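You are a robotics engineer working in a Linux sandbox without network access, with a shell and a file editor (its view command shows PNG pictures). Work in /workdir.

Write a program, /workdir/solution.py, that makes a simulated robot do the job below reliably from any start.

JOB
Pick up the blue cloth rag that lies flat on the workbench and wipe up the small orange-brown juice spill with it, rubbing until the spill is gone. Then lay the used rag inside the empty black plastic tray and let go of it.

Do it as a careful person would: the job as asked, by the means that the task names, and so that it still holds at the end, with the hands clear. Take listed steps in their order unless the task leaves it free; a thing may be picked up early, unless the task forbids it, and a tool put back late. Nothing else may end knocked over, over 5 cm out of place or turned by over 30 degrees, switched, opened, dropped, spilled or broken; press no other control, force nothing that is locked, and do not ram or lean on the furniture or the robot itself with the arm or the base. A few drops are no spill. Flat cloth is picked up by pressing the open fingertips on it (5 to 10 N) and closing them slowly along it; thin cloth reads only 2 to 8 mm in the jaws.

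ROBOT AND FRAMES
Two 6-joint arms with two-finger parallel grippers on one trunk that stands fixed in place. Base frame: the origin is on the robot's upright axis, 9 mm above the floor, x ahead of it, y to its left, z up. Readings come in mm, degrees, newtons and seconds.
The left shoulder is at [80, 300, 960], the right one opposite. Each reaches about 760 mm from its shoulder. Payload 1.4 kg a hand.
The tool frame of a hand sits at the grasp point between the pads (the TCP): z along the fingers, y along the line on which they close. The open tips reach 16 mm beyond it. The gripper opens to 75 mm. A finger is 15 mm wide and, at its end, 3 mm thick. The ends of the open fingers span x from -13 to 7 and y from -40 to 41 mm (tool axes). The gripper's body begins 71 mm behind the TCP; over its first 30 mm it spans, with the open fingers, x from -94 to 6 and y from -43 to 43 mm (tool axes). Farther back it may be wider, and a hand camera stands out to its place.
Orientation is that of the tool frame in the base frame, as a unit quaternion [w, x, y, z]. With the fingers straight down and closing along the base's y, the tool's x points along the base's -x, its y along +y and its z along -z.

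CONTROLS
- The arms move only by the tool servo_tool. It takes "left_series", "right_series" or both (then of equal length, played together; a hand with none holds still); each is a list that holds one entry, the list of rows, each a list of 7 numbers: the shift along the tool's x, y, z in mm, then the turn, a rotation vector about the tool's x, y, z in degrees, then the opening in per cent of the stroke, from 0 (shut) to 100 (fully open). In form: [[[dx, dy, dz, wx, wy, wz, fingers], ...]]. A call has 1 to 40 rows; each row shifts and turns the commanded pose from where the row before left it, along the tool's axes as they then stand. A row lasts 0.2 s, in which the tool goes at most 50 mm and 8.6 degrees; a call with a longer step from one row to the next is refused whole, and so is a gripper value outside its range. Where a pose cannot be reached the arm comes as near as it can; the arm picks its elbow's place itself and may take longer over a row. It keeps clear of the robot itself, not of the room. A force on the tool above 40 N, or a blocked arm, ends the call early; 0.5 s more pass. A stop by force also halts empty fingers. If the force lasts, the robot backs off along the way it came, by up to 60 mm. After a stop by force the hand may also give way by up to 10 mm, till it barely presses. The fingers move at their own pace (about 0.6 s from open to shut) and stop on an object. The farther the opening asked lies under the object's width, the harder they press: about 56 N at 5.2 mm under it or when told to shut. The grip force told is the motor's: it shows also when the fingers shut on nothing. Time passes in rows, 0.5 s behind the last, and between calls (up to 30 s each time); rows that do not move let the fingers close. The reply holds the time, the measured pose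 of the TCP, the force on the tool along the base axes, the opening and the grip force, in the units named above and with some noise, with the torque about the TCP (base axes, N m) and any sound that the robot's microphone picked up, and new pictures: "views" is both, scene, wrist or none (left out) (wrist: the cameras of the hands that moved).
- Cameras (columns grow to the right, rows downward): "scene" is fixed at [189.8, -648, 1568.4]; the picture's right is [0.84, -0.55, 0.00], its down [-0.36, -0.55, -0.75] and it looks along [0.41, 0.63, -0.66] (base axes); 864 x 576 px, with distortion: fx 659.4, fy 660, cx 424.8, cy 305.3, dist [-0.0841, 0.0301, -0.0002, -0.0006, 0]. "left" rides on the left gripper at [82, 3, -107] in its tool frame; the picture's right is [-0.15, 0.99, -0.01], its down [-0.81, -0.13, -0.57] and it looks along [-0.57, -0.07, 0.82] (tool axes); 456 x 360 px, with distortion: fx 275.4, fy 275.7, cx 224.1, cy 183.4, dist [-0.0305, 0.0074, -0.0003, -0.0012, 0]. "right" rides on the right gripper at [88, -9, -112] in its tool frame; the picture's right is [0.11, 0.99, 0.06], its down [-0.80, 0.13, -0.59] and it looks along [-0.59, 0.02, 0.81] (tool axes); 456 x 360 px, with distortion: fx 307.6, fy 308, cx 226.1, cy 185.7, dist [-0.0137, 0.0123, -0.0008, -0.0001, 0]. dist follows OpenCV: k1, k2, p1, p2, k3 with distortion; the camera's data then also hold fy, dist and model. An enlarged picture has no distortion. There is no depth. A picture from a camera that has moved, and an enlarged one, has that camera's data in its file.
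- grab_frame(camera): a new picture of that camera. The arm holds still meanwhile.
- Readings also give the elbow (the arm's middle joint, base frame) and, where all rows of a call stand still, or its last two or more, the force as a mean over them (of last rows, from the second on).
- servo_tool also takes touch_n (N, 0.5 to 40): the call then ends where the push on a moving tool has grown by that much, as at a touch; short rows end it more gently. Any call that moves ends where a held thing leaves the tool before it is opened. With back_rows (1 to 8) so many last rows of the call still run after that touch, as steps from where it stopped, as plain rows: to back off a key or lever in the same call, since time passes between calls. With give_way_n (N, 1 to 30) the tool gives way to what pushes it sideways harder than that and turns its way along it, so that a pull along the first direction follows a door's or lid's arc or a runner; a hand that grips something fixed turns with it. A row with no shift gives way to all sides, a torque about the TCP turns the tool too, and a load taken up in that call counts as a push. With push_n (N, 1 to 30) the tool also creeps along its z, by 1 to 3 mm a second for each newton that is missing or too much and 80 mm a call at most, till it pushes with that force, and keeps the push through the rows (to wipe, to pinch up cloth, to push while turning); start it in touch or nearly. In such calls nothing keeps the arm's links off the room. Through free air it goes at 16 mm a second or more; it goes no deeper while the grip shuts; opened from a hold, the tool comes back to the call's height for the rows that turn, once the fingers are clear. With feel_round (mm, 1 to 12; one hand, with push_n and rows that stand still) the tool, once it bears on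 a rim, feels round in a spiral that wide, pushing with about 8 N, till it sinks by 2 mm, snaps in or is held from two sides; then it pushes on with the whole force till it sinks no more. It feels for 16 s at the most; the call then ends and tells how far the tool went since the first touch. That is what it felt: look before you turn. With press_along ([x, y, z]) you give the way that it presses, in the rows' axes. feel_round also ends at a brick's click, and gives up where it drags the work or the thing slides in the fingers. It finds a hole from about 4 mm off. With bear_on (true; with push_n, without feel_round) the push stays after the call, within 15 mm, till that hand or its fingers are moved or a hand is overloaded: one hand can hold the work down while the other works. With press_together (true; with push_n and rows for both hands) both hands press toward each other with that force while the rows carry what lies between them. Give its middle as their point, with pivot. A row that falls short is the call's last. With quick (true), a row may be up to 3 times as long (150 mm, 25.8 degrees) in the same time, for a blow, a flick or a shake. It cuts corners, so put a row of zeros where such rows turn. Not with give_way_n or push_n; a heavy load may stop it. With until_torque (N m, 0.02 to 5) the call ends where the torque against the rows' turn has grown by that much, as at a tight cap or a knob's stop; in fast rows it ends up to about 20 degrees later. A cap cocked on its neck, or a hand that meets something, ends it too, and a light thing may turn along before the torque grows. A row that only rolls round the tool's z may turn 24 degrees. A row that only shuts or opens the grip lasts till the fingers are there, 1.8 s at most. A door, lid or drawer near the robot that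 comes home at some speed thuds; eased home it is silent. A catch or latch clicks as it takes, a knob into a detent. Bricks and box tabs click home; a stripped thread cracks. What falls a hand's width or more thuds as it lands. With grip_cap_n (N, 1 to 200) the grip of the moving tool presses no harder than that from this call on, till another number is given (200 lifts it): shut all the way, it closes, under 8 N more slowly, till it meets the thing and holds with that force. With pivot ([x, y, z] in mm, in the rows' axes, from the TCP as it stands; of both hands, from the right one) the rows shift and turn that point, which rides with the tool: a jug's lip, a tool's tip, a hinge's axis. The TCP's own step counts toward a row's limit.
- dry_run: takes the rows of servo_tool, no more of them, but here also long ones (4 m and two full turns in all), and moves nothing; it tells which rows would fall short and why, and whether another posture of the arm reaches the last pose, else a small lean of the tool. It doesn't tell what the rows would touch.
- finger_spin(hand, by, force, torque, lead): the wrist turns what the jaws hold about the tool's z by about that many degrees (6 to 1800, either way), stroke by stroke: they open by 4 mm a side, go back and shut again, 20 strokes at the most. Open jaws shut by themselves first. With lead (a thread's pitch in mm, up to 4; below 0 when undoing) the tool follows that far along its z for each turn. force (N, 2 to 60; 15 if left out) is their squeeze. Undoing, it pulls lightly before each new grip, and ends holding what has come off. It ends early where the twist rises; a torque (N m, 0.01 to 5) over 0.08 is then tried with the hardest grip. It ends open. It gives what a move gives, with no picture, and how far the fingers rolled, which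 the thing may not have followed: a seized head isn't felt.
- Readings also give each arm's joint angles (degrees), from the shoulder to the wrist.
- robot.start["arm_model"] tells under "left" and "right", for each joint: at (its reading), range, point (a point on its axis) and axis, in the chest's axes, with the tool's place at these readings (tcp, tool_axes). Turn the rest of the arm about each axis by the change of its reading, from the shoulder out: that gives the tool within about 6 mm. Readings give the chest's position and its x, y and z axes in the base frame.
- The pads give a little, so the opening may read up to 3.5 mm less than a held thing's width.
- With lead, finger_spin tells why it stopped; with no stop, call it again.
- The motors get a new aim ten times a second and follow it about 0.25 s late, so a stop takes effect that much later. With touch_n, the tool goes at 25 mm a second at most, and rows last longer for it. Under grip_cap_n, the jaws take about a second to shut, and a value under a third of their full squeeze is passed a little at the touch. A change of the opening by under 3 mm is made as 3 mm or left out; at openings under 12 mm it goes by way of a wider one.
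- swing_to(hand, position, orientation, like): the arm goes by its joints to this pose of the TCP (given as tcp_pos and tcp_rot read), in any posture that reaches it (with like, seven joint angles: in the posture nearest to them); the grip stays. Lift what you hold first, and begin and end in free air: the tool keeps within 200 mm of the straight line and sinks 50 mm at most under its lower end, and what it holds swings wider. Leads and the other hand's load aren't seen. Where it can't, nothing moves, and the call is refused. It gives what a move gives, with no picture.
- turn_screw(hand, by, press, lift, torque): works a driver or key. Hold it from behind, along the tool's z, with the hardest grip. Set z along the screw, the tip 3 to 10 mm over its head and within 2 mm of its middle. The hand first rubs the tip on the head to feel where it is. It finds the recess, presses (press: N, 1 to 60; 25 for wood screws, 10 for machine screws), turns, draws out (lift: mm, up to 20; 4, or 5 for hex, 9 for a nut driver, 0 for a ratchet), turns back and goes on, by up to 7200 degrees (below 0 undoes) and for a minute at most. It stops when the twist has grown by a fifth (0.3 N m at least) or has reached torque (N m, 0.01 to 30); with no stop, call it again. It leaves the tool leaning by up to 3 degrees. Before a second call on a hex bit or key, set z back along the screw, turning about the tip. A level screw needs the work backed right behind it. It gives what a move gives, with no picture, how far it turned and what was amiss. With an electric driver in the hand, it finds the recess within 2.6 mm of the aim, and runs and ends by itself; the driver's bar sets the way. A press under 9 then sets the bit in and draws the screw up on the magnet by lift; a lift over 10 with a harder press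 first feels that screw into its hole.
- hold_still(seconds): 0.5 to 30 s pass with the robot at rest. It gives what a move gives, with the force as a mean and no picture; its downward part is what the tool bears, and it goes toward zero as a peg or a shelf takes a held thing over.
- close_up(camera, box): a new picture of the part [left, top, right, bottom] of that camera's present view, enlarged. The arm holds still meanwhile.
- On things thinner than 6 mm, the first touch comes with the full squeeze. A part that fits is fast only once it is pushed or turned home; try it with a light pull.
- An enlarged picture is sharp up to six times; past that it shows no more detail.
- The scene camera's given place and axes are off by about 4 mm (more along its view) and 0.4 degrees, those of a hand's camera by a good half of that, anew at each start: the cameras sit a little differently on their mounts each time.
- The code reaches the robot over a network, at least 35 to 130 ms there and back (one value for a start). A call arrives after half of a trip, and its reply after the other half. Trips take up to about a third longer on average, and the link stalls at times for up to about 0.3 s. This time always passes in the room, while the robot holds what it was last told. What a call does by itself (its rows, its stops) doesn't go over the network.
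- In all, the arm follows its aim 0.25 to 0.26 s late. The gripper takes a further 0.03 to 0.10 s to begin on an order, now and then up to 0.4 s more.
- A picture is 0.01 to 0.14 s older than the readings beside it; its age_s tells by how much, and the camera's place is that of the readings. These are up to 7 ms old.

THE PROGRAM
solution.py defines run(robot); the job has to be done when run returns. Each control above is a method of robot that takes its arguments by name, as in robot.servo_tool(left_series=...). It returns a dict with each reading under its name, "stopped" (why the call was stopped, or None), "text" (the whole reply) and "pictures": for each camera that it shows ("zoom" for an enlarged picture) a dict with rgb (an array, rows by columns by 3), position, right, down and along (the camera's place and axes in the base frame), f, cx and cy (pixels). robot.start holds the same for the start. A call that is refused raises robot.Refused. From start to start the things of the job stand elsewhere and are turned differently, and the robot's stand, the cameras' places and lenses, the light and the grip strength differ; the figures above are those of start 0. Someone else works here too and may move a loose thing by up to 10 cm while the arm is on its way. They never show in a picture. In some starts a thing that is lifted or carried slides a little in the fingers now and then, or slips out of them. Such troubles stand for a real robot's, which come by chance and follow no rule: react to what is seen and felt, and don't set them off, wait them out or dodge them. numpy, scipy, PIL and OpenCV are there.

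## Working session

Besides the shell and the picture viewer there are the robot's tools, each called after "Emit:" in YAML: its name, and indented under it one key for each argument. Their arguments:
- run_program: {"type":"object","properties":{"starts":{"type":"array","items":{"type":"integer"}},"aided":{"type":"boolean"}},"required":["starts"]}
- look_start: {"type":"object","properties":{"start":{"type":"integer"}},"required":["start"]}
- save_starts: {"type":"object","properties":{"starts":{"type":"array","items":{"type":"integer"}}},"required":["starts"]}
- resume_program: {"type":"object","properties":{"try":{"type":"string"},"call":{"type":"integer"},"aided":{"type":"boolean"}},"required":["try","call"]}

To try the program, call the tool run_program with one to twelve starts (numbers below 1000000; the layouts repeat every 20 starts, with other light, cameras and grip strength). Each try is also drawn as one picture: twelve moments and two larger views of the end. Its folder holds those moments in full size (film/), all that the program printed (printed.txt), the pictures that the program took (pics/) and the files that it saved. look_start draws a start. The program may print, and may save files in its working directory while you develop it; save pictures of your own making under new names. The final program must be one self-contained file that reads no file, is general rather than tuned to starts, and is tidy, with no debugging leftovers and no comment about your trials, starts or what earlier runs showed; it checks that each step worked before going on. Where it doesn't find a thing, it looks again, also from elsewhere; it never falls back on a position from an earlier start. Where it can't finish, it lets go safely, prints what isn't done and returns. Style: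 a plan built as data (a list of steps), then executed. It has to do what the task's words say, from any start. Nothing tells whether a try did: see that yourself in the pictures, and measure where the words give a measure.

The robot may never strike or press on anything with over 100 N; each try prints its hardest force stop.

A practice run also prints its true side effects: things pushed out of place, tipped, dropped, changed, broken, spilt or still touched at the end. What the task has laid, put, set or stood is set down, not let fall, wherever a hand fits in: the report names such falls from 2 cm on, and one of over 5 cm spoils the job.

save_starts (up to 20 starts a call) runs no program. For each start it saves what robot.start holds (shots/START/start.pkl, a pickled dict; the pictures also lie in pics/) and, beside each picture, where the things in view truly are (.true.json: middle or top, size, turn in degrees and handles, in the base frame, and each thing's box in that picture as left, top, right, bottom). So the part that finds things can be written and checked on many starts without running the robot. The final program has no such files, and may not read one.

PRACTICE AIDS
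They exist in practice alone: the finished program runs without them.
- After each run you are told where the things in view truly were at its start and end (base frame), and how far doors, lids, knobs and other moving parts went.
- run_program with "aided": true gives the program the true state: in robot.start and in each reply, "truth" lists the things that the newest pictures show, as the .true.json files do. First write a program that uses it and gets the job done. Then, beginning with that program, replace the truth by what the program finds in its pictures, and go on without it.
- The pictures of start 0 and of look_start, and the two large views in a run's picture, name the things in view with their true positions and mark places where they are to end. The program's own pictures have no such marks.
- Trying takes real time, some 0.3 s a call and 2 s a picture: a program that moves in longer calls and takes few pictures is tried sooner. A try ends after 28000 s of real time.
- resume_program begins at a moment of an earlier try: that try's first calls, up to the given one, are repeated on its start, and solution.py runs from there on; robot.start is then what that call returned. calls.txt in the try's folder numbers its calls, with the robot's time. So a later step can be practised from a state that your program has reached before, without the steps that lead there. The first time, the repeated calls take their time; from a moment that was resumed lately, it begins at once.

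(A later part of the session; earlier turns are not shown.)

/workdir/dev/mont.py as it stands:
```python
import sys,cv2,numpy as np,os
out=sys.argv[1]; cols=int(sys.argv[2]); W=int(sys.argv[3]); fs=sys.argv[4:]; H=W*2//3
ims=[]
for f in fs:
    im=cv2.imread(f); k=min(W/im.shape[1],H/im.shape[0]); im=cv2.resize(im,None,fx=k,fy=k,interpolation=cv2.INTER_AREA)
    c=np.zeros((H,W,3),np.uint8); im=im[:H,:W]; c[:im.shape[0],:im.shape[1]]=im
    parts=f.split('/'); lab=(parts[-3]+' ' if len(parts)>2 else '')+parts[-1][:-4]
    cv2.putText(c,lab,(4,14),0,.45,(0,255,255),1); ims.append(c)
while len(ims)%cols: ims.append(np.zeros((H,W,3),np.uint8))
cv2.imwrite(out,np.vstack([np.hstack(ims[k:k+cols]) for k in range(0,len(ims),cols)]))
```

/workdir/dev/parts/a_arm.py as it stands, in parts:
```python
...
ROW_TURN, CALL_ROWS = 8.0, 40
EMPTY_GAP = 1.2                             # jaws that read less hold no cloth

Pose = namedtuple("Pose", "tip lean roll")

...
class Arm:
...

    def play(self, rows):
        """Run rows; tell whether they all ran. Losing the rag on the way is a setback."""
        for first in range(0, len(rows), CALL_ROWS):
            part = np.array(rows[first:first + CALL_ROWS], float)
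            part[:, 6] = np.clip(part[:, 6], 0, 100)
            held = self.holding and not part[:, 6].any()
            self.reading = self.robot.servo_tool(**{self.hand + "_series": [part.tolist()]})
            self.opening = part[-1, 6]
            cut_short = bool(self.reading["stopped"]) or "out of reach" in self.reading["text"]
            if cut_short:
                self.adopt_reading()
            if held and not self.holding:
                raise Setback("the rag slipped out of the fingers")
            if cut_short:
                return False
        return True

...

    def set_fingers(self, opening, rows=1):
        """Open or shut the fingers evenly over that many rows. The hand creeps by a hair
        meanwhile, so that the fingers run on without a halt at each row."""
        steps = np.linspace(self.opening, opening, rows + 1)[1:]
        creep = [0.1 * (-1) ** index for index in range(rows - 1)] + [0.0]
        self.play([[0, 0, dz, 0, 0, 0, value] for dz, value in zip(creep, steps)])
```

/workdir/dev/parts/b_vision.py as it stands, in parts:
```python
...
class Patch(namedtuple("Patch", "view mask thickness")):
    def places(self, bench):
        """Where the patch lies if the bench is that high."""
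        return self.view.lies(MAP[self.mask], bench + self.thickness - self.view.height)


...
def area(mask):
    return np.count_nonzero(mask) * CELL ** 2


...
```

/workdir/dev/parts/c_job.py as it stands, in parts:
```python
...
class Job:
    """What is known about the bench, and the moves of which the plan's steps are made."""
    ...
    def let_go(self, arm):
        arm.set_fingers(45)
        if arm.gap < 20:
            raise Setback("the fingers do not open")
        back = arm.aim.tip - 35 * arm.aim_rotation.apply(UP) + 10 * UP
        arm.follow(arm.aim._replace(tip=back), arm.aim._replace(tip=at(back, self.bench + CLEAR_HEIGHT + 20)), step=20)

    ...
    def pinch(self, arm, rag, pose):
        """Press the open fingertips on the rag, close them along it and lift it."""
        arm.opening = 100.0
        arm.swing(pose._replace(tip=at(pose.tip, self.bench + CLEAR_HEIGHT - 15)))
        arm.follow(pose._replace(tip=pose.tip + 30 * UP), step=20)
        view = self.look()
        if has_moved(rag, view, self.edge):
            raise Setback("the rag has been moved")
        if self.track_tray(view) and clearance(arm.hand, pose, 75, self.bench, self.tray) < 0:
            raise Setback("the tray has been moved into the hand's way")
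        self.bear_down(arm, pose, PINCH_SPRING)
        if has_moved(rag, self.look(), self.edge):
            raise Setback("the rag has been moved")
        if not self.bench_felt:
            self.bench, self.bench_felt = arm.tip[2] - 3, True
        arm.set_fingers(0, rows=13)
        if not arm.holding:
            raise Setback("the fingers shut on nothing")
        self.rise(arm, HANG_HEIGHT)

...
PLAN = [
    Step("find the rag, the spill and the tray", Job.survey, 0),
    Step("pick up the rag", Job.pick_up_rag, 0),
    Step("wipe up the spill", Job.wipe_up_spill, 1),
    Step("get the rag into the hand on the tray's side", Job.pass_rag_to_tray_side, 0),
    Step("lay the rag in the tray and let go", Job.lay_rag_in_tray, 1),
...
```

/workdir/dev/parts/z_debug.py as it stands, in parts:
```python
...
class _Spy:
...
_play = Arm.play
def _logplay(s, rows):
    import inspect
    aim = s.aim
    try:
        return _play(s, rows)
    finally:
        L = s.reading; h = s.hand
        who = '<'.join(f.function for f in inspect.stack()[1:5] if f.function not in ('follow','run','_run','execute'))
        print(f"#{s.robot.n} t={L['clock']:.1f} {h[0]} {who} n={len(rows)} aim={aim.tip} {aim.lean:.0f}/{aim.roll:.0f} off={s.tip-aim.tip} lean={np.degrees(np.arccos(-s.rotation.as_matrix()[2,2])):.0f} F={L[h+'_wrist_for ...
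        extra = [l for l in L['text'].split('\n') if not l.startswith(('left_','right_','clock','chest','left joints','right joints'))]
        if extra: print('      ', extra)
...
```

```bash
cd /workdir && cat > dev/build.sh <<'E'
#!/bin/bash
# usage: build.sh [final|debug] [extra file]
cd /workdir
cat dev/parts/a_arm.py dev/parts/b_vision.py dev/parts/c_job.py > solution.py
if [ "$1" != final ]; then
  cat dev/parts/z_debug.py >> solution.py
  [ -n "$2" ] && cat "$2" >> solution.py
  cat >> solution.py <<'F'
_run = run
def run(robot):
    _run(_Spy(robot))
F
fi
python3 -m py_compile solution.py
E
chmod +x dev/build.sh
cat >> dev/parts/z_debug.py <<'E'
_survey = Job.survey
def _logsurvey(s):
    _survey(s)
    p = s.spill.places(s.bench)
    print('SURVEY spill', p.mean(0), area(s.spill.mask), 'tray', s.tray, 'edge', s.edge)
PLAN[0] = PLAN[0]._replace(action=_logsurvey)
_find_rag = find_rag
def find_rag(view):
    r = _find_rag(view)
    print('RAG', r and (r.places(view.height).mean(0), area(r.mask), r.thickness))
    return r
_find_remains = find_remains
def find_remains(view, spill):
    r = _find_remains(view, spill)
    print('REMAINS', r and (r.places(view.height).mean(0), area(r.mask)))
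    return r
E
dev/build.sh debug; echo ok
```

```text
ok
```

Emit:
run_program:
  starts: [13]

```text
start 13: the program ran to its end; ended at 101 s after 48 calls; force stops 0; side effects: none; picture: runs/010_start13/film.png
truly, at the start (base frame, mm): shop rag middle [553.0, 259.0, 882.0], its own corners [[495.0, 150.0, 882.0], [632.0, 168.0, 882.0], [608.0, 363.0, 882.0], [471.0, 345.0, 884.0]], 100% lying open; primer tray middle [583.0, -229.0, 896.0], turned -144.0 degrees; glue gun switch middle [758.0, 185.0, 932.0], turned to -25.0 degrees (shut -25.0, open 25.0); glue gun plug middle [786.0, 334.0, 929.0], turned 5.0 degrees; hot glue gun middle [763.0, 121.0, 901.0], turned 5.0 degrees; glue gun cord middle [775.0, 166.0, 923.0]; glue gun trigger middle [792.0, 140.0, 901.0], slid to -0.0 (shut 0.0, open 12.0)
truly, at the end (base frame, mm): shop rag middle [586.0, -210.0, 900.0], its own corners [[568.0, -190.0, 886.0], [529.0, -254.0, 896.0], [556.0, -235.0, 893.0], [633.0, -150.0, 887.0]], 36% lying open; primer tray middle [583.0, -229.0, 896.0], turned -144.0 degrees; glue gun switch middle [758.0, 185.0, 932.0], turned to -25.0 degrees (shut -25.0, open 25.0); glue gun plug middle [786.0, 334.0, 929.0], turned 5.0 degrees; glue gun cord middle [775.0, 166.0, 923.0]; hot glue gun middle [763.0, 121.0, 901.0], turned 5.0 degrees
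truly, parts that move: glue gun switch turns from -25 (shut) to 25 (open) degrees: -25 at the start, -25 to -25 on the way, -25 at the end; glue gun trigger slides from 0 (shut) to 12 (open) mm: -0 at the start, -0 to -0 on the way, -0 at the end
0/80 off=[-0.9 -0.8  8. ] lean=30 F=[0.5, -0.2, 1.9] gap=5.8 gf=8.8 j4=72
#29 t=67.3 l set_fingers<let_go<set_down<take_rag n=1 aim=[546.9  11.9 889.5] 30/80 off=[-0.9 -1.2  8.2] lean=31 F=[0.9, -0.1, 2.0] gap=33.8 gf=0.0 j4=72
#30 t=69.2 l let_go<set_down<take_rag n=7 aim=[ 532.5   21.9 1002.5] 30/80 off=[-1.6 -0.1  0.2] lean=30 F=[-3.0, 2.4, -3.0] gap=33.8 gf=0.1 j4=55
#31 t=73.4 l travel<swing<rest n=18 aim=[360. 300. 985.] 1/0 off=[ 2.6 -0.2 -1.5] lean=1 F=[6.4, 0.1, 2.1] gap=33.8 gf=0.0 j4=83
#32 t=None grab_frame scene 
RAG (array([520.7,  10.9]), np.float64(11788.0), np.float64(16.90222222222222))
#33 t=76.5 r travel<swing<pinch n=11 aim=[519.3  11.2 967.5] 31/0 off=[-0.1 -0.2  4.5] lean=31 F=[5.4, 3.9, 2.6] gap=74.9 gf=0.1 j4=39
#34 t=77.7 r pinch<take_rag<pass_rag_to_tray_side n=3 aim=[519.3  11.2 919.3] 26/0 off=[-0.1  0.9  6.8] lean=27 F=[2.2, 0.3, 1.2] gap=74.9 gf=0.0 j4=39
#35 t=None grab_frame scene 
#36 t=80.0 r bear_down<pinch<take_rag n=7 aim=[506.    2.2 859.3] 18/0 off=[ 7.3  4.9 27.7] lean=22 F=[-6.2, -5.2, 3.4] gap=74.9 gf=0.1 j4=40
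#37 t=81.0 r bear_down<pinch<take_rag n=2 aim=[506.    2.2 847. ] 18/0 off=[ 8.   4.3 38.7] lean=22 F=[4.2, 4.4, 12.1] gap=74.9 gf=0.1 j4=41
#38 t=None grab_frame scene 
#39 t=84.5 r set_fingers<pinch<take_rag<pass_rag_to_tray_side n=13 aim=[506.    2.2 847. ] 18/0 off=[18.6 -2.3 40. ] lean=24 F=[3.8, 1.2, 11.0] gap=9.6 gf=53.9 j4=42
#40 t=86.5 r travel<rise<pinch n=7 aim=[ 524.7   -0.1 1017.5] 36/0 off=[ 0.3 -0.6 -8.5] lean=35 F=[11.6, 7.2, 4.8] gap=9.1 gf=54.3 j4=39
#41 t=88.7 r travel<lay_rag_in_tray n=8 aim=[ 567.8 -227.7 1037.5] 30/-30 off=[-2.7  1.4  2.8] lean=31 F=[-3.0, -0.6, -0.1] gap=9.1 gf=53.4 j4=40
#42 t=None grab_frame scene 
#43 t=91.6 r lay_rag_in_tray n=10 aim=[ 577.7 -226.3  899.5] 16/-30 off=[2.4 0.9 6. ] lean=18 F=[0.3, 0.4, 0.8] gap=9.1 gf=52.4 j4=40
#44 t=97.2 r set_fingers<let_go<lay_rag_in_tray n=1 aim=[ 577.7 -226.3  899.5] 16/-30 off=[2.5 0.8 5.8] lean=18 F=[-1.4, -0.6, 0.9] gap=34.1 gf=0.1 j4=40
#45 t=99.0 r let_go<lay_rag_in_tray n=6 aim=[ 567.9 -228.1 1002.5] 26/-30 off=[ 0.  -0.3 -7. ] lean=25 F=[10.9, 2.0, 3.4] gap=34.1 gf=0.3 j4=41
#46 t=100.9 r travel<swing<rest n=7 aim=[ 360. -300.  985.] 1/0 off=[ 0.3  2.4 -1.6] lean=1 F=[7.0, -0.6, 2.8] gap=34.1 gf=0.0 j4=84
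#47 t=None grab_frame scene 
RAG (array([ 573. , -215.8]), np.float64(10944.0), np.float64(17.84))
#48 t=None close_up scene [417, 353, 635, 512]
REMAINS None
Done: the spill is wiped up and the rag lies in the tray.
```

View /workdir/runs/010_start13/film.png

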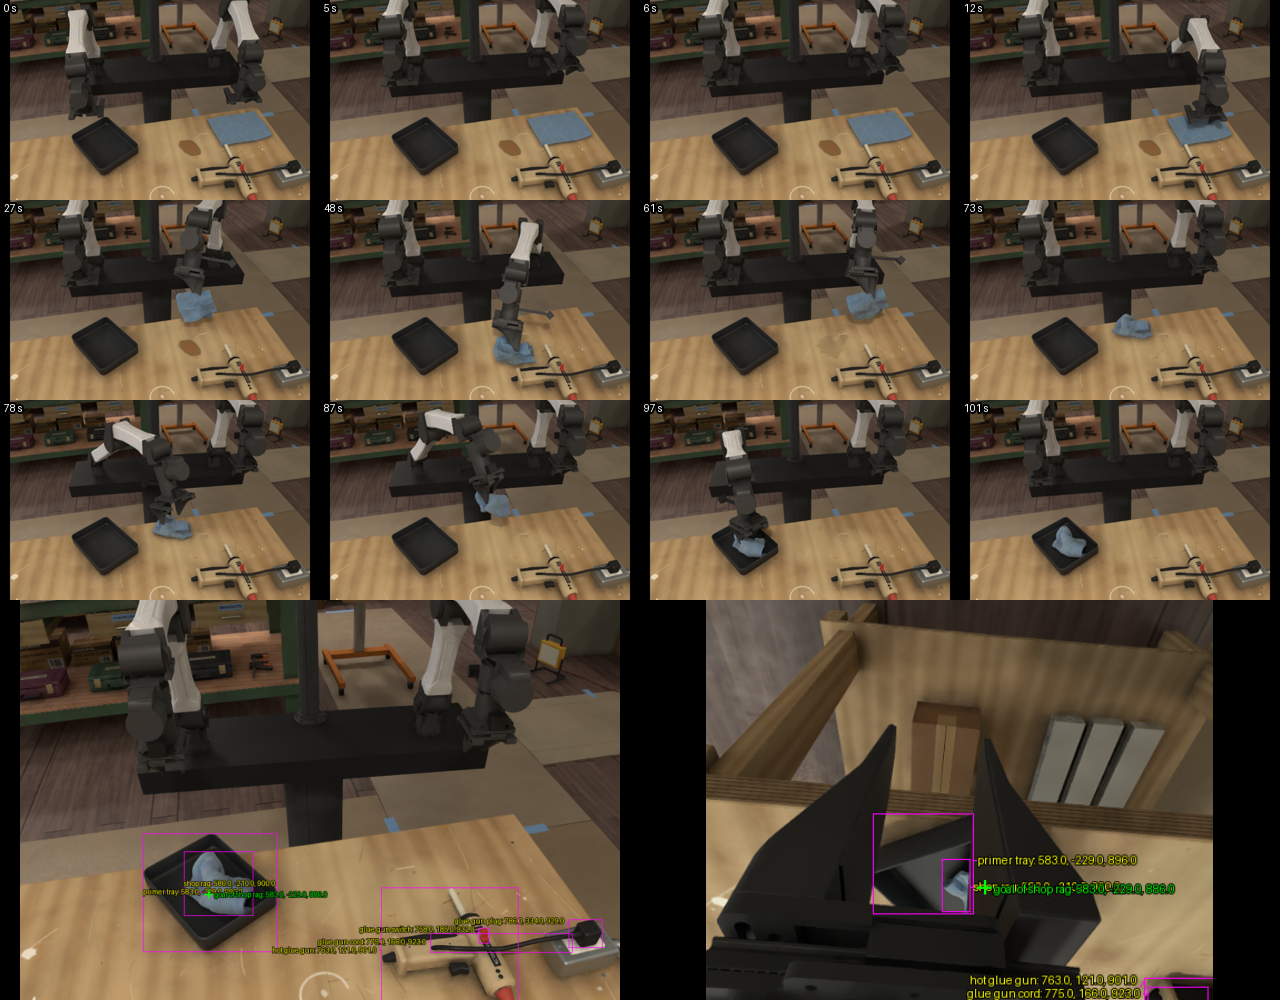

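```bash
cd /workdir; cat runs/010_start13/printed.txt; ls runs/010_start13/*
```

```text
#1 t=1.6 l travel<rise<rest n=5 aim=[400.3 301.1 985. ] 4/0 off=[ 0.3 -0.6 -6.1] lean=3 F=[0.7, 0.8, -2.5] gap=74.9 gf=0.1 j4=74
#2 t=2.6 l travel<swing<rest n=2 aim=[360. 300. 985.] 1/0 off=[ 2.1 -0.1 -1.3] lean=1 F=[5.5, 1.0, 2.2] gap=74.9 gf=0.1 j4=83
#3 t=4.1 r travel<rise<rest n=5 aim=[ 400.3 -296.8  985. ] 4/-0 off=[-1.  -0.1 -5.3] lean=3 F=[-0.9, 0.1, -1.3] gap=74.9 gf=0.1 j4=74
#4 t=5.1 r travel<swing<rest n=2 aim=[ 360. -300.  985.] 1/0 off=[ 2.7  1.  -1.4] lean=1 F=[6.8, 0.2, 2.6] gap=74.9 gf=0.0 j4=83
#5 t=None grab_frame scene 
RAG (array([541.1, 262.8]), np.float64(28344.0), np.float64(2.0))
SURVEY spill [613.6  59.6] 3644.0 tray Tray(centre=array([ 580.2, -226. ]), yaw=np.float64(36.00986278989707)) edge Edge(normal=array([1. , 0.1]), offset=np.float64(470.0))
#6 t=None grab_frame scene 
RAG (array([541.1, 262.8]), np.float64(28352.0), np.float64(2.0))
#7 t=None grab_frame scene 
RAG (array([541.1, 262.8]), np.float64(28340.0), np.float64(2.0))
#8 t=7.7 l travel<swing<pinch n=6 aim=[541.9 262.9 970. ] 17/0 off=[-3.5  2.   3.8] lean=17 F=[-13.8, 1.5, -5.8] gap=74.9 gf=0.1 j4=40
#9 t=8.9 l pinch<take_rag<pick_up_rag n=3 aim=[541.9 262.9 911.4] 10/0 off=[-2.1  0.4  2.7] lean=11 F=[-12.6, 1.6, -3.1] gap=74.9 gf=0.0 j4=41
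#10 t=None grab_frame scene 
#11 t=11.2 l bear_down<pinch<take_rag n=7 aim=[526.  264.1 851.4] 5/0 off=[ 8.5 -0.7 29.7] lean=8 F=[6.1, -0.9, 11.8] gap=74.9 gf=0.0 j4=48
#12 t=12.2 l bear_down<pinch<take_rag n=2 aim=[526.  264.1 841.1] 5/0 off=[ 8.3 -0.5 39.3] lean=9 F=[-3.0, -0.1, 12.0] gap=74.9 gf=0.0 j4=50
#13 t=None grab_frame scene 
#14 t=20.9 l set_fingers<pinch<take_rag<pick_up_rag n=13 aim=[526.  264.1 841.1] 5/0 off=[11.  -0.5 39.3] lean=10 F=[2.5, -0.2, 14.1] gap=6.7 gf=14.7 j4=50
#15 t=23.0 l travel<rise<pinch n=8 aim=[ 537.   263.7 1017.5] 22/0 off=[ 0.8  0.3 -9.3] lean=21 F=[0.6, -0.3, -1.9] gap=6.5 gf=12.2 j4=39
#16 t=26.6 l travel<lower_rag<rub n=15 aim=[ 526.6   97.1 1017.5] 30/80 off=[ 0.9  0.9 -6.7] lean=29 F=[1.2, -0.5, 0.9] gap=6.0 gf=9.5 j4=66
#17 t=29.1 l lower_rag<rub<wipe_up_spill n=10 aim=[558.7  83.1 887.5] 30/80 off=[-0.2 -1.4  7.7] lean=30 F=[-3.4, 1.8, 1.5] gap=6.0 gf=9.3 j4=81
#18 t=30.3 l bear_down<rub<wipe_up_spill n=3 aim=[547.   88.2 865.5] 26/80 off=[11.3 -5.3 20.8] lean=29 F=[-3.7, 1.3, 3.1] gap=6.0 gf=9.3 j4=81
#19 t=31.3 l bear_down<rub<wipe_up_spill n=2 aim=[547.   88.2 854.2] 26/80 off=[14.3 -6.  30.1] lean=30 F=[-0.1, 0.5, 6.3] gap=6.0 gf=9.1 j4=82
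#22 t=57.0 l rub<wipe_up_spill n=120 aim=[531.3  52.  854.2] 26/80 off=[ 27.2 -11.   30.5] lean=33 F=[8.6, -4.7, 3.4] gap=5.8 gf=8.6 j4=81
#23 t=59.1 l travel<rise<rub n=7 aim=[ 558.5   41.  1017.5] 30/80 off=[-1.   1.2  1. ] lean=31 F=[-12.3, 5.2, -6.9] gap=6.0 gf=8.7 j4=41
#24 t=61.1 l travel<uncover_spill<wipe_up_spill n=6 aim=[ 540.   216.  1017.5] 35/80 off=[ 0.1 -2.1 -7.6] lean=34 F=[8.6, -4.0, 3.9] gap=6.0 gf=9.3 j4=84
#25 t=None close_up scene [417, 353, 635, 512]
REMAINS None
#26 t=None grab_frame scene 
#27 t=63.7 l travel<lower_rag<set_down n=7 aim=[ 516.8   29.7 1017.5] 30/80 off=[0.7 1.7 0.5] lean=30 F=[-8.0, 5.5, -3.7] gap=5.8 gf=10.0 j4=58
#28 t=66.3 l lower_rag<set_down<take_rag n=10 aim=[546.9  11.9 889.5] 30/80 off=[-0.9 -0.8  8. ] lean=30 F=[0.5, -0.2, 1.9] gap=5.8 gf=8.8 j4=72
#29 t=67.3 l set_fingers<let_go<set_down<take_rag n=1 aim=[546.9  11.9 889.5] 30/80 off=[-0.9 -1.2  8.2] lean=31 F=[0.9, -0.1, 2.0] gap=33.8 gf=0.0 j4=72
#30 t=69.2 l let_go<set_down<take_rag n=7 aim=[ 532.5   21.9 1002.5] 30/80 off=[-1.6 -0.1  0.2] lean=30 F=[-3.0, 2.4, -3.0] gap=33.8 gf=0.1 j4=55
#31 t=73.4 l travel<swing<rest n=18 aim=[360. 300. 985.] 1/0 off=[ 2.6 -0.2 -1.5] lean=1 F=[6.4, 0.1, 2.1] gap=33.8 gf=0.0 j4=83
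#32 t=None grab_frame scene 
RAG (array([520.7,  10.9]), np.float64(11788.0), np.float64(16.90222222222222))
#33 t=76.5 r travel<swing<pinch n=11 aim=[519.3  11.2 967.5] 31/0 off=[-0.1 -0.2  4.5] lean=31 F=[5.4, 3.9, 2.6] gap=74.9 gf=0.1 j4=39
#34 t=77.7 r pinch<take_rag<pass_rag_to_tray_side n=3 aim=[519.3  11.2 919.3] 26/0 off=[-0.1  0.9  6.8] lean=27 F=[2.2, 0.3, 1.2] gap=74.9 gf=0.0 j4=39
#35 t=None grab_frame scene 
#36 t=80.0 r bear_down<pinch<take_rag n=7 aim=[506.    2.2 859.3] 18/0 off=[ 7.3  4.9 27.7] lean=22 F=[-6.2, -5.2, 3.4] gap=74.9 gf=0.1 j4=40
#37 t=81.0 r bear_down<pinch<take_rag n=2 aim=[506.    2.2 847. ] 18/0 off=[ 8.   4.3 38.7] lean=22 F=[4.2, 4.4, 12.1] gap=74.9 gf=0.1 j4=41
#38 t=None grab_frame scene 
#39 t=84.5 r set_fingers<pinch<take_rag<pass_rag_to_tray_side n=13 aim=[506.    2.2 847. ] 18/0 off=[18.6 -2.3 40. ] lean=24 F=[3.8, 1.2, 11.0] gap=9.6 gf=53.9 j4=42
#40 t=86.5 r travel<rise<pinch n=7 aim=[ 524.7   -0.1 1017.5] 36/0 off=[ 0.3 -0.6 -8.5] lean=35 F=[11.6, 7.2, 4.8] gap=9.1 gf=54.3 j4=39
#41 t=88.7 r travel<lay_rag_in_tray n=8 aim=[ 567.8 -227.7 1037.5] 30/-30 off=[-2.7  1.4  2.8] lean=31 F=[-3.0, -0.6, -0.1] gap=9.1 gf=53.4 j4=40
#42 t=None grab_frame scene 
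#43 t=91.6 r lay_rag_in_tray n=10 aim=[ 577.7 -226.3  899.5] 16/-30 off=[2.4 0.9 6. ] lean=18 F=[0.3, 0.4, 0.8] gap=9.1 gf=52.4 j4=40
#44 t=97.2 r set_fingers<let_go<lay_rag_in_tray n=1 aim=[ 577.7 -226.3  899.5] 16/-30 off=[2.5 0.8 5.8] lean=18 F=[-1.4, -0.6, 0.9] gap=34.1 gf=0.1 j4=40
#45 t=99.0 r let_go<lay_rag_in_tray n=6 aim=[ 567.9 -228.1 1002.5] 26/-30 off=[ 0.  -0.3 -7. ] lean=25 F=[10.9, 2.0, 3.4] gap=34.1 gf=0.3 j4=41
#46 t=100.9 r travel<swing<rest n=7 aim=[ 360. -300.  985.] 1/0 off=[ 0.3  2.4 -1.6] lean=1 F=[7.0, -0.6, 2.8] gap=34.1 gf=0.0 j4=84
#47 t=None grab_frame scene 
RAG (array([ 573. , -215.8]), np.float64(10944.0), np.float64(17.84))
#48 t=None close_up scene [417, 353, 635, 512]
REMAINS None
Done: the spill is wiped up and the rag lies in the tray.
runs/010_start13/calls.txt
runs/010_start13/film.png
runs/010_start13/printed.txt
runs/010_start13/solution.py

runs/010_start13/film:
00_0s.png
01_5s.png
02_6s.png
03_12s.png
04_27s.png
05_48s.png
06_61s.png
07_73s.png
08_78s.png
09_87s.png
10_97s.png
11_101s.png

runs/010_start13/pics:
000_left.json
000_left.png
000_right.json
000_right.png
000_scene.json
000_scene.png
006_scene.json
006_scene.png
007_scene.json
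007_scene.png
008_scene.json
008_scene.png
011_scene.json
011_scene.png
014_scene.json
014_scene.png
031_zoom.json
031_zoom.png
032_scene.json
032_scene.png
040_scene.json
040_scene.png
043_scene.json
043_scene.png
046_scene.json
046_scene.png
051_scene.json
051_scene.png
057_scene.json
057_scene.png
058_zoom.json
058_zoom.png
```

```bash
cd /workdir && cat runs/010_start13/calls.txt | cut -c1-200; grep -h "gap" runs/009_start13/printed.txt runs/008_start13/printed.txt| cut -c1-220 | head -40; python3 dev/mont.py dev/m.png 3 520 runs/010_start13/pics/{014_scene,031_zoom,032_scene,040_scene,057_scene,058_zoom}.png
```

```text
1 1.6 s servo_tool
2 2.6 s servo_tool
3 4.1 s servo_tool
4 5.1 s servo_tool
5 5.2 s grab_frame
6 5.5 s grab_frame
7 5.6 s grab_frame
8 7.7 s servo_tool
9 8.9 s servo_tool
10 8.9 s grab_frame
11 11.2 s servo_tool
12 12.2 s servo_tool
13 12.2 s grab_frame
14 20.9 s servo_tool
15 23.0 s servo_tool
16 26.6 s servo_tool
17 29.1 s servo_tool
18 30.3 s servo_tool
19 31.3 s servo_tool
20 39.9 s servo_tool
21 48.4 s servo_tool
22 57.0 s servo_tool
23 59.1 s servo_tool
24 61.1 s servo_tool
25 61.3 s close_up
26 61.5 s grab_frame
27 63.7 s servo_tool
28 66.3 s servo_tool
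29 67.3 s servo_tool
30 69.2 s servo_tool
31 73.4 s servo_tool
32 73.5 s grab_frame
33 76.5 s servo_tool
34 77.7 s servo_tool
35 77.8 s grab_frame
36 80.0 s servo_tool
37 81.0 s servo_tool
38 81.0 s grab_frame
39 84.5 s servo_tool
40 86.5 s servo_tool
41 88.7 s servo_tool
42 88.8 s grab_frame
43 91.6 s servo_tool
44 97.2 s servo_tool
45 99.0 s servo_tool
46 100.9 s servo_tool
47 101.0 s grab_frame
48 101.3 s close_up
#2 t=48.1 r travel<<module> n=13 aim=[583. -12. 949.] 38/0 off=[ 2.1 -1.2  5.9] lean=38 F=[3.9, 1.9, 2.0] gap=74.9 gf=0.1 j4=38
#3 t=49.8 r <module><_run_code n=6 aim=[583. -12. 869.] 32/0 off=[ 4.   2.  26.4] lean=34 F=[1.3, 0.8, 6.4] gap=74.9 gf=0.1 j4=42
#4 t=51.0 r <module><_run_code n=3 aim=[576.  -15.9 849. ] 28/0 off=[11.   6.6 43.9] lean=34 F=[-4.9, -4.3, 7.5] gap=74.9 gf=0.0 j4=41
#7 t=56.0 r set_fingers<<module><_run_code n=13 aim=[576.  -15.9 849. ] 28/0 off=[13.6 14.8 44. ] lean=35 F=[-5.7, -2.7, 5.8] gap=10.1 gf=52.5 j4=39
#10 t=58.5 r travel<<module> n=9 aim=[ 565.5  -21.6 1069. ] 48/0 off=[ -1.1   1.7 -10.7] lean=46 F=[-3.7, -2.3, -4.1] gap=9.8 gf=51.6 j4=39
#13 t=60.4 r travel<<module> n=6 aim=[ 583. -229. 1049.] 36/0 off=[-0.9  3.   4. ] lean=37 F=[-2.5, 0.5, -1.2] gap=9.6 gf=50.2 j4=40
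#15 t=63.0 r <module><_run_code n=10 aim=[ 583. -229.  904.] 25/0 off=[-0.4  2.7  7.8] lean=26 F=[-5.3, 0.2, 0.0] gap=9.6 gf=49.9 j4=58
#17 t=64.0 r set_fingers<<module><_run_code n=1 aim=[ 583. -229.  904.] 25/0 off=[-1.   2.8  3.9] lean=25 F=[-8.8, -1.4, -1.9] gap=44.6 gf=0.0 j4=59
#18 t=66.2 r travel<<module> n=8 aim=[ 433. -309. 1009.] 25/0 off=[ 0.1  2.6 -1.3] lean=24 F=[5.4, 1.1, 3.9] gap=44.6 gf=0.1 j4=88
slide          t=39.1 p=[619.   -3.2 902.3] e=[-27.5 140.4  70.8] F=[-8.5, 6.4, -1.0] gap=6.7 gf=24.5 q=[33.0, 58.1, 0.0, 46.2, 36.1, 93.5, -66.6] stop=None
slide          t=40.3 p=[580.2 -20.6 900.6] e=[-27.  140.   71.2] F=[8.6, -5.6, 0.7] gap=6.7 gf=24.2 q=[37.1, 50.6, 0.0, 60.8, 29.1, 96.5, -63.5] stop=None
open           t=41.2 p=[582.7 -21.6 904.4] e=[-26.6 139.3  71.6] F=[4.0, -0.9, 1.1] gap=29.5 gf=0.0 q=[37.1, 50.7, 0.0, 60.2, 28.9, 96.8, -63.6] stop=None
retreat        t=44.7 p=[ 450.4  250.8 1017.1] e=[ -6.5 152.7   1.6] F=[0.7, -1.0, -1.5] gap=29.8 gf=0.1 q=[7.5, 11.4, 0.0, 85.0, 56.2, 90.5, -0.8] stop=None
down           t=48.4 p=[547.6 -62.4 970.5] e=[ 27.  153.3   3.6] F=[-4.3, -3.5, -1.3] gap=74.9 gf=0.0 q=[25.6, 58.7, 0.0, 19.7, 74.9, 89.3, 2.3] stop=None
press          t=49.7 p=[546.9 -62.7 938.4] e=[ 27.1 154.2   3.6] F=[11.4, 5.0, 1.4] gap=74.9 gf=0.1 q=[25.6, 52.8, 0.0, 38.5, 63.0, 89.3, 2.3] stop=None
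close          t=53.2 p=[549.7 -62.5 943. ] e=[ 26.3 153.1   2.6] F=[1.2, -0.9, -0.3] gap=0.0 gf=41.5 q=[25.6, 52.5, 0.0, 38.4, 62.4, 89.5, 2.0] stop=None
lift           t=54.5 p=[560.3 -47.  989. ] e=[ 27.2 147.4   2.1] F=[-4.9, -2.5, -0.7] gap=0.0 gf=42.2 q=[26.6, 57.5, 0.0, 19.6, 70.2, 89.6, 1.6] stop=None
carry          t=56.4 p=[ 579.8 -226.6 1044.7] e=[  7.9 147.3  -0.2] F=[-0.9, 0.5, -0.1] gap=0.0 gf=41.6 q=[8.1, 51.7, 0.0, 16.4, 79.2, 90.0, -0.1] stop=None
lower          t=58.8 p=[ 593.2 -228.9  923. ] e=[  7.3 153.   -0.5] F=[0.3, 0.3, 2.0] gap=0.0 gf=41.9 q=[7.7, 48.2, 0.0, 50.9, 54.0, 90.2, -0.1] stop=None
open           t=60.0 p=[ 592.8 -229.6  917.7] e=[  7.  153.5  -0.5] F=[-5.5, -0.6, -1.3] gap=45.6 gf=0.0 q=[7.6, 48.6, 0.0, 51.1, 53.8, 90.2, 0.0] stop=None
retreat        t=62.4 p=[ 444.6 -310.5 1014.1] e=[  6.6 154.5  -0.8] F=[2.6, 0.8, 1.7] gap=45.6 gf=0.1 q=[-2.2, 11.3, 0.0, 85.4, 58.2, 86.2, -8.8] stop=None
```

View /workdir/dev/m.png

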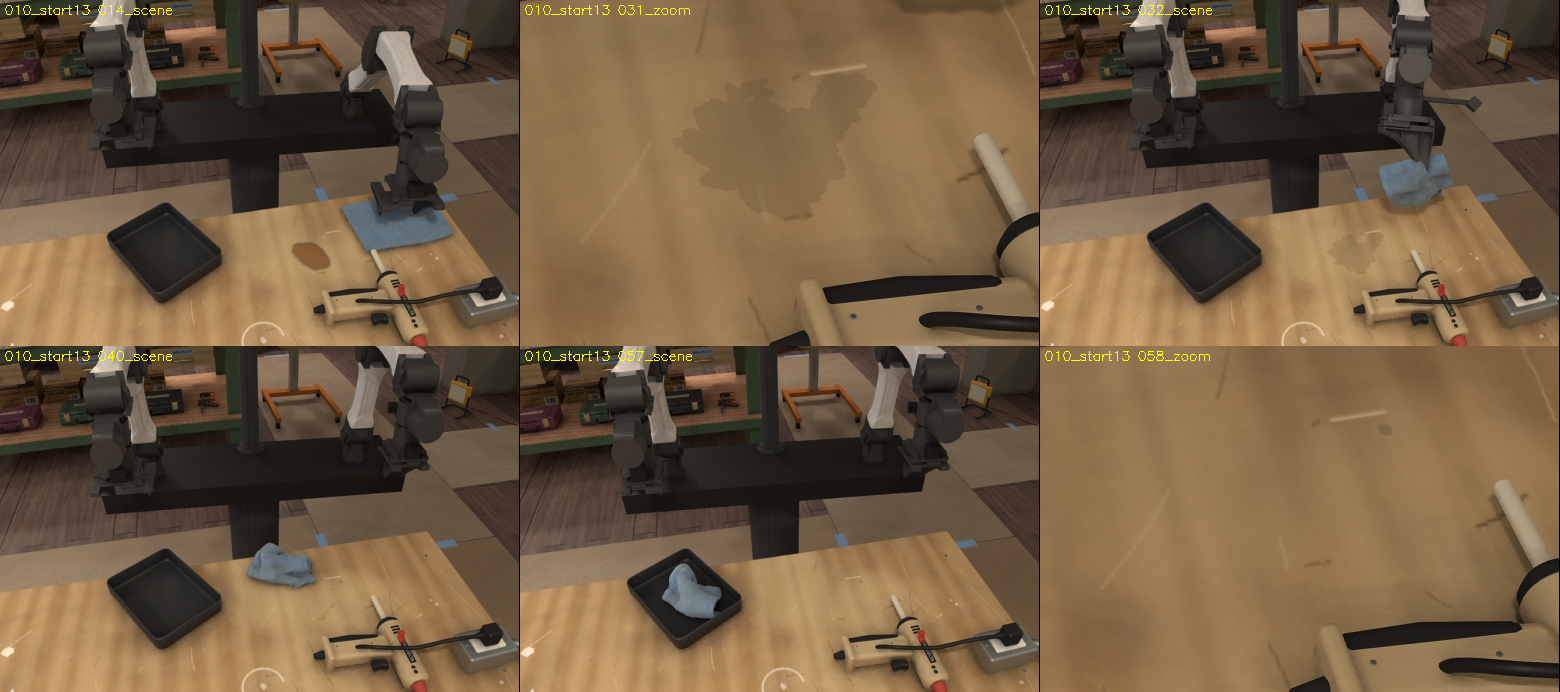

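```bash
cd /workdir && cat dev/parts/a_arm.py > solution.py && cat >> solution.py <<'E'
import time
def run(robot):
    def show(tag, r): print(tag, r['clock'], r['left_finger_gap'], r['left_finger_force'], r['left_wrist_force'], [l for l in r['text'].split('\n') if not l.startswith(('left_','right_','clock','chest'))], time.process_time())
    r = robot.servo_tool(left_series=[[[0,0,0,0,0,0,100]]]); show('still', r)
    vals = list(np.linspace(100, 18, 12)[1:]) + [0, 0]
    r = robot.servo_tool(left_series=[[[0,0,0.1*(-1)**i,0,0,0,float(v)] for i,v in enumerate(vals)]]); show('close', r)
    r = robot.servo_tool(left_series=[[[0,0,0,0,0,0,0]]]); show('still', r)
    r = robot.servo_tool(left_series=[[[0,0,-20,0,0,0,0]]*4]); show('lift', r)
E
```

```text
(no output)
```

Emit:
resume_program:
  try: "010_start13"
  call: 12

```text
start 13: the program ran to its end; ended at 23 s after 4 calls; force stops 0; side effects: bench rag is still touched; bench rag was laid on the spill, not wiped over it; picture: runs/011_start13/film.png
truly, at the start (base frame, mm): shop rag middle [553.0, 259.0, 882.0], its own corners [[495.0, 150.0, 882.0], [632.0, 168.0, 882.0], [608.0, 363.0, 882.0], [471.0, 345.0, 884.0]], 100% lying open; primer tray middle [583.0, -229.0, 896.0], turned -144.0 degrees; glue gun switch middle [758.0, 185.0, 932.0], turned to -25.0 degrees (shut -25.0, open 25.0); glue gun plug middle [786.0, 334.0, 929.0], turned 5.0 degrees; hot glue gun middle [763.0, 121.0, 901.0], turned 5.0 degrees; glue gun cord middle [775.0, 166.0, 923.0]; glue gun trigger middle [792.0, 140.0, 901.0], slid to -0.0 (shut 0.0, open 12.0)
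truly, at the end (base frame, mm): shop rag middle [530.0, 260.0, 902.0], its own corners [[458.0, 210.0, 882.0], [593.0, 182.0, 882.0], [560.0, 335.0, 882.0], [460.0, 305.0, 882.0]], 61% lying open; primer tray middle [583.0, -229.0, 896.0], turned -144.0 degrees; glue gun switch middle [758.0, 185.0, 932.0], turned to -25.0 degrees (shut -25.0, open 25.0); glue gun cord middle [775.0, 166.0, 923.0]; glue gun plug middle [786.0, 334.0, 929.0], turned 5.0 degrees; hot glue gun middle [763.0, 121.0, 901.0], turned 5.0 degrees; glue gun trigger middle [792.0, 140.0, 901.0], slid to -0.0 (shut 0.0, open 12.0)
truly, parts that move: glue gun switch turns from -25 (shut) to 25 (open) degrees: -25 at the start, -25 to -25 on the way, -25 at the end; glue gun trigger slides from 0 (shut) to 12 (open) mm: -0 at the start, -0 to -0 on the way, -0 at the end
still 12.9 74.9 0.1 [-0.9, 0.2, 12.5] ["left joints allow a turn about the tool's z of: [120.0, -120.0]"] 0.314198793
close 21.1 6.7 23.5 [3.0, -0.2, 13.8] ["left joints allow a turn about the tool's z of: [120.0, -120.0]"] 0.335841849
still 21.9 6.7 23.4 [3.3, 0.9, 13.8] ["left joints allow a turn about the tool's z of: [120.0, -120.0]"] 0.33880522
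lift 23.2 6.5 23.1 [-7.2, -0.1, -0.6] ["left joints allow a turn about the tool's z of: [120.0, -120.0]"] 0.343339271
```

```bash
cd /workdir && cat dev/parts/a_arm.py > solution.py && cat >> solution.py <<'E'
import time
def run(robot):
    def show(tag, r): print(tag, r['clock'], r['left_finger_gap'], r['left_finger_force'], r['left_wrist_force'], [l for l in r['text'].split('\n') if not l.startswith(('left','right','clock','chest'))])
    r = robot.servo_tool(left_series=[[[0,0,0,0,0,0,100]]]); show('still', r)
    vals = list(np.linspace(100, 0, 14)[1:])
    r = robot.servo_tool(left_series=[[[0,0,0.1*(-1)**i,0,0,0,float(v)] for i,v in enumerate(vals[:6])]]); show('close', r)
    r = robot.servo_tool(left_series=[[[0,0,0.1*(-1)**i,0,0,0,float(v)] for i,v in enumerate(vals[6:10])]]); show('close', r)
    r = robot.servo_tool(left_series=[[[0,0,0,0,0,0,0]]]); show('shut', r)
    r = robot.servo_tool(left_series=[[[0,0,0,0,0,0,0]]*2], grip_cap_n=45); show('cap', r)
    r = robot.servo_tool(left_series=[[[0,0,-20,0,0,0,0]]*4]); show('lift', r)
    r = robot.servo_tool(left_series=[[[0,0,0,0,0,0,0]]*2], grip_cap_n=200); show('uncap', r)
    r = robot.servo_tool(left_series=[[[0,0,0,0,0,0,5]]*2]); show('5', r)
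    r = robot.servo_tool(left_series=[[[0,0,0,0,0,0,0]]*2]); show('0', r)
E
```

```text
(no output)
```

Emit:
resume_program:
  try: "010_start13"
  call: 12

```text
start 13: the program ran to its end; ended at 28 s after 9 calls; force stops 0; side effects: bench rag is still touched; bench rag was laid on the spill, not wiped over it; picture: runs/012_start13/film.png
truly, at the start (base frame, mm): shop rag middle [553.0, 259.0, 882.0], its own corners [[495.0, 150.0, 882.0], [632.0, 168.0, 882.0], [608.0, 363.0, 882.0], [471.0, 345.0, 884.0]], 100% lying open; primer tray middle [583.0, -229.0, 896.0], turned -144.0 degrees; glue gun switch middle [758.0, 185.0, 932.0], turned to -25.0 degrees (shut -25.0, open 25.0); glue gun plug middle [786.0, 334.0, 929.0], turned 5.0 degrees; hot glue gun middle [763.0, 121.0, 901.0], turned 5.0 degrees; glue gun cord middle [775.0, 166.0, 923.0]; glue gun trigger middle [792.0, 140.0, 901.0], slid to -0.0 (shut 0.0, open 12.0)
truly, at the end (base frame, mm): shop rag middle [531.0, 259.0, 902.0], its own corners [[461.0, 214.0, 882.0], [596.0, 187.0, 882.0], [571.0, 329.0, 882.0], [449.0, 280.0, 883.0]], 58% lying open; primer tray middle [583.0, -229.0, 896.0], turned -144.0 degrees; glue gun switch middle [758.0, 185.0, 932.0], turned to -25.0 degrees (shut -25.0, open 25.0); glue gun plug middle [786.0, 334.0, 929.0], turned 5.0 degrees; glue gun cord middle [775.0, 166.0, 923.0]; hot glue gun middle [763.0, 121.0, 901.0], turned 5.0 degrees; glue gun trigger middle [792.0, 140.0, 901.0], slid to -0.0 (shut 0.0, open 12.0)
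truly, parts that move: glue gun switch turns from -25 (shut) to 25 (open) degrees: -25 at the start, -25 to -25 on the way, -25 at the end; glue gun trigger slides from 0 (shut) to 12 (open) mm: -0 at the start, -0 to -0 on the way, -0 at the end
still 12.9 74.9 0.1 [-0.9, 0.2, 12.5] []
close 14.9 39.1 1.9 [-3.2, 0.5, 11.7] []
close 17.4 15.4 2.1 [1.7, 0.4, 11.9] []
shut 22.9 7.2 14.5 [3.0, -1.0, 14.6] []
cap 23.9 4.3 54.1 [2.7, 0.7, 13.3] []
lift 25.2 4.3 54.1 [-3.1, 0.2, -0.8] []
uncap 26.2 4.3 54.2 [-0.8, -0.3, -0.5] []
5 27.2 5.5 11.9 [1.7, 0.3, 0.7] []
0 28.3 4.3 54.0 [3.7, 0.9, 1.1] []
```

```bash
cd /workdir && python3 - <<'E'
import re
p='dev/parts/a_arm.py'; s=open(p).read()
s=s.replace('''    def play(self, rows):''','''    def play(self, rows, **options):''')
s=s.replace('''self.robot.servo_tool(**{self.hand + "_series": [part.tolist()]})''','''self.robot.servo_tool(**{self.hand + "_series": [part.tolist()]}, **options)''')
old=s[s.index('    def set_fingers'):]
new='''    def open_fingers(self, opening):
        self.play([[0, 0, 0, 0, 0, 0, opening]], grip_cap_n=NO_GRIP_CAP)

    def shut_fingers(self):
        """Shut the fingers slowly, then squeeze anew since cloth gives way under the first squeeze.
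        The hand creeps by a hair meanwhile, so that the fingers run on without a halt at each row."""
        openings = np.linspace(self.opening, 0, 14)[1:]
        self.play([[0, 0, 0.1 * (-1) ** index, 0, 0, 0, opening] for index, opening in enumerate(openings)],
                  grip_cap_n=NO_GRIP_CAP)
        self.reading = self.robot.servo_tool(**{self.hand + "_series": [[[0] * 7] * 2]}, grip_cap_n=SQUEEZE)
'''
s=s.replace(old,new)
s=s.replace('''EMPTY_GAP = 1.2                             # jaws that read less hold no cloth
''','''EMPTY_GAP = 1.2                             # jaws that read less hold no cloth
SQUEEZE, NO_GRIP_CAP = 45, 200              # N
''')
open(p,'w').write(s)
p='dev/parts/c_job.py'; s=open(p).read()
s=s.replace('arm.set_fingers(45)','arm.open_fingers(45)').replace('arm.set_fingers(0, rows=13)','arm.shut_fingers()')
open(p,'w').write(s)
p='dev/parts/z_debug.py'; s=open(p).read()
s=s.replace('def _logplay(s, rows):','def _logplay(s, rows, **kw):').replace('_play(s, rows)\n    finally','_play(s, rows, **kw)\n    finally')
open(p,'w').write(s)
E
dev/build.sh debug; grep -n set_fingers solution.py
```

```text
(no output)
```

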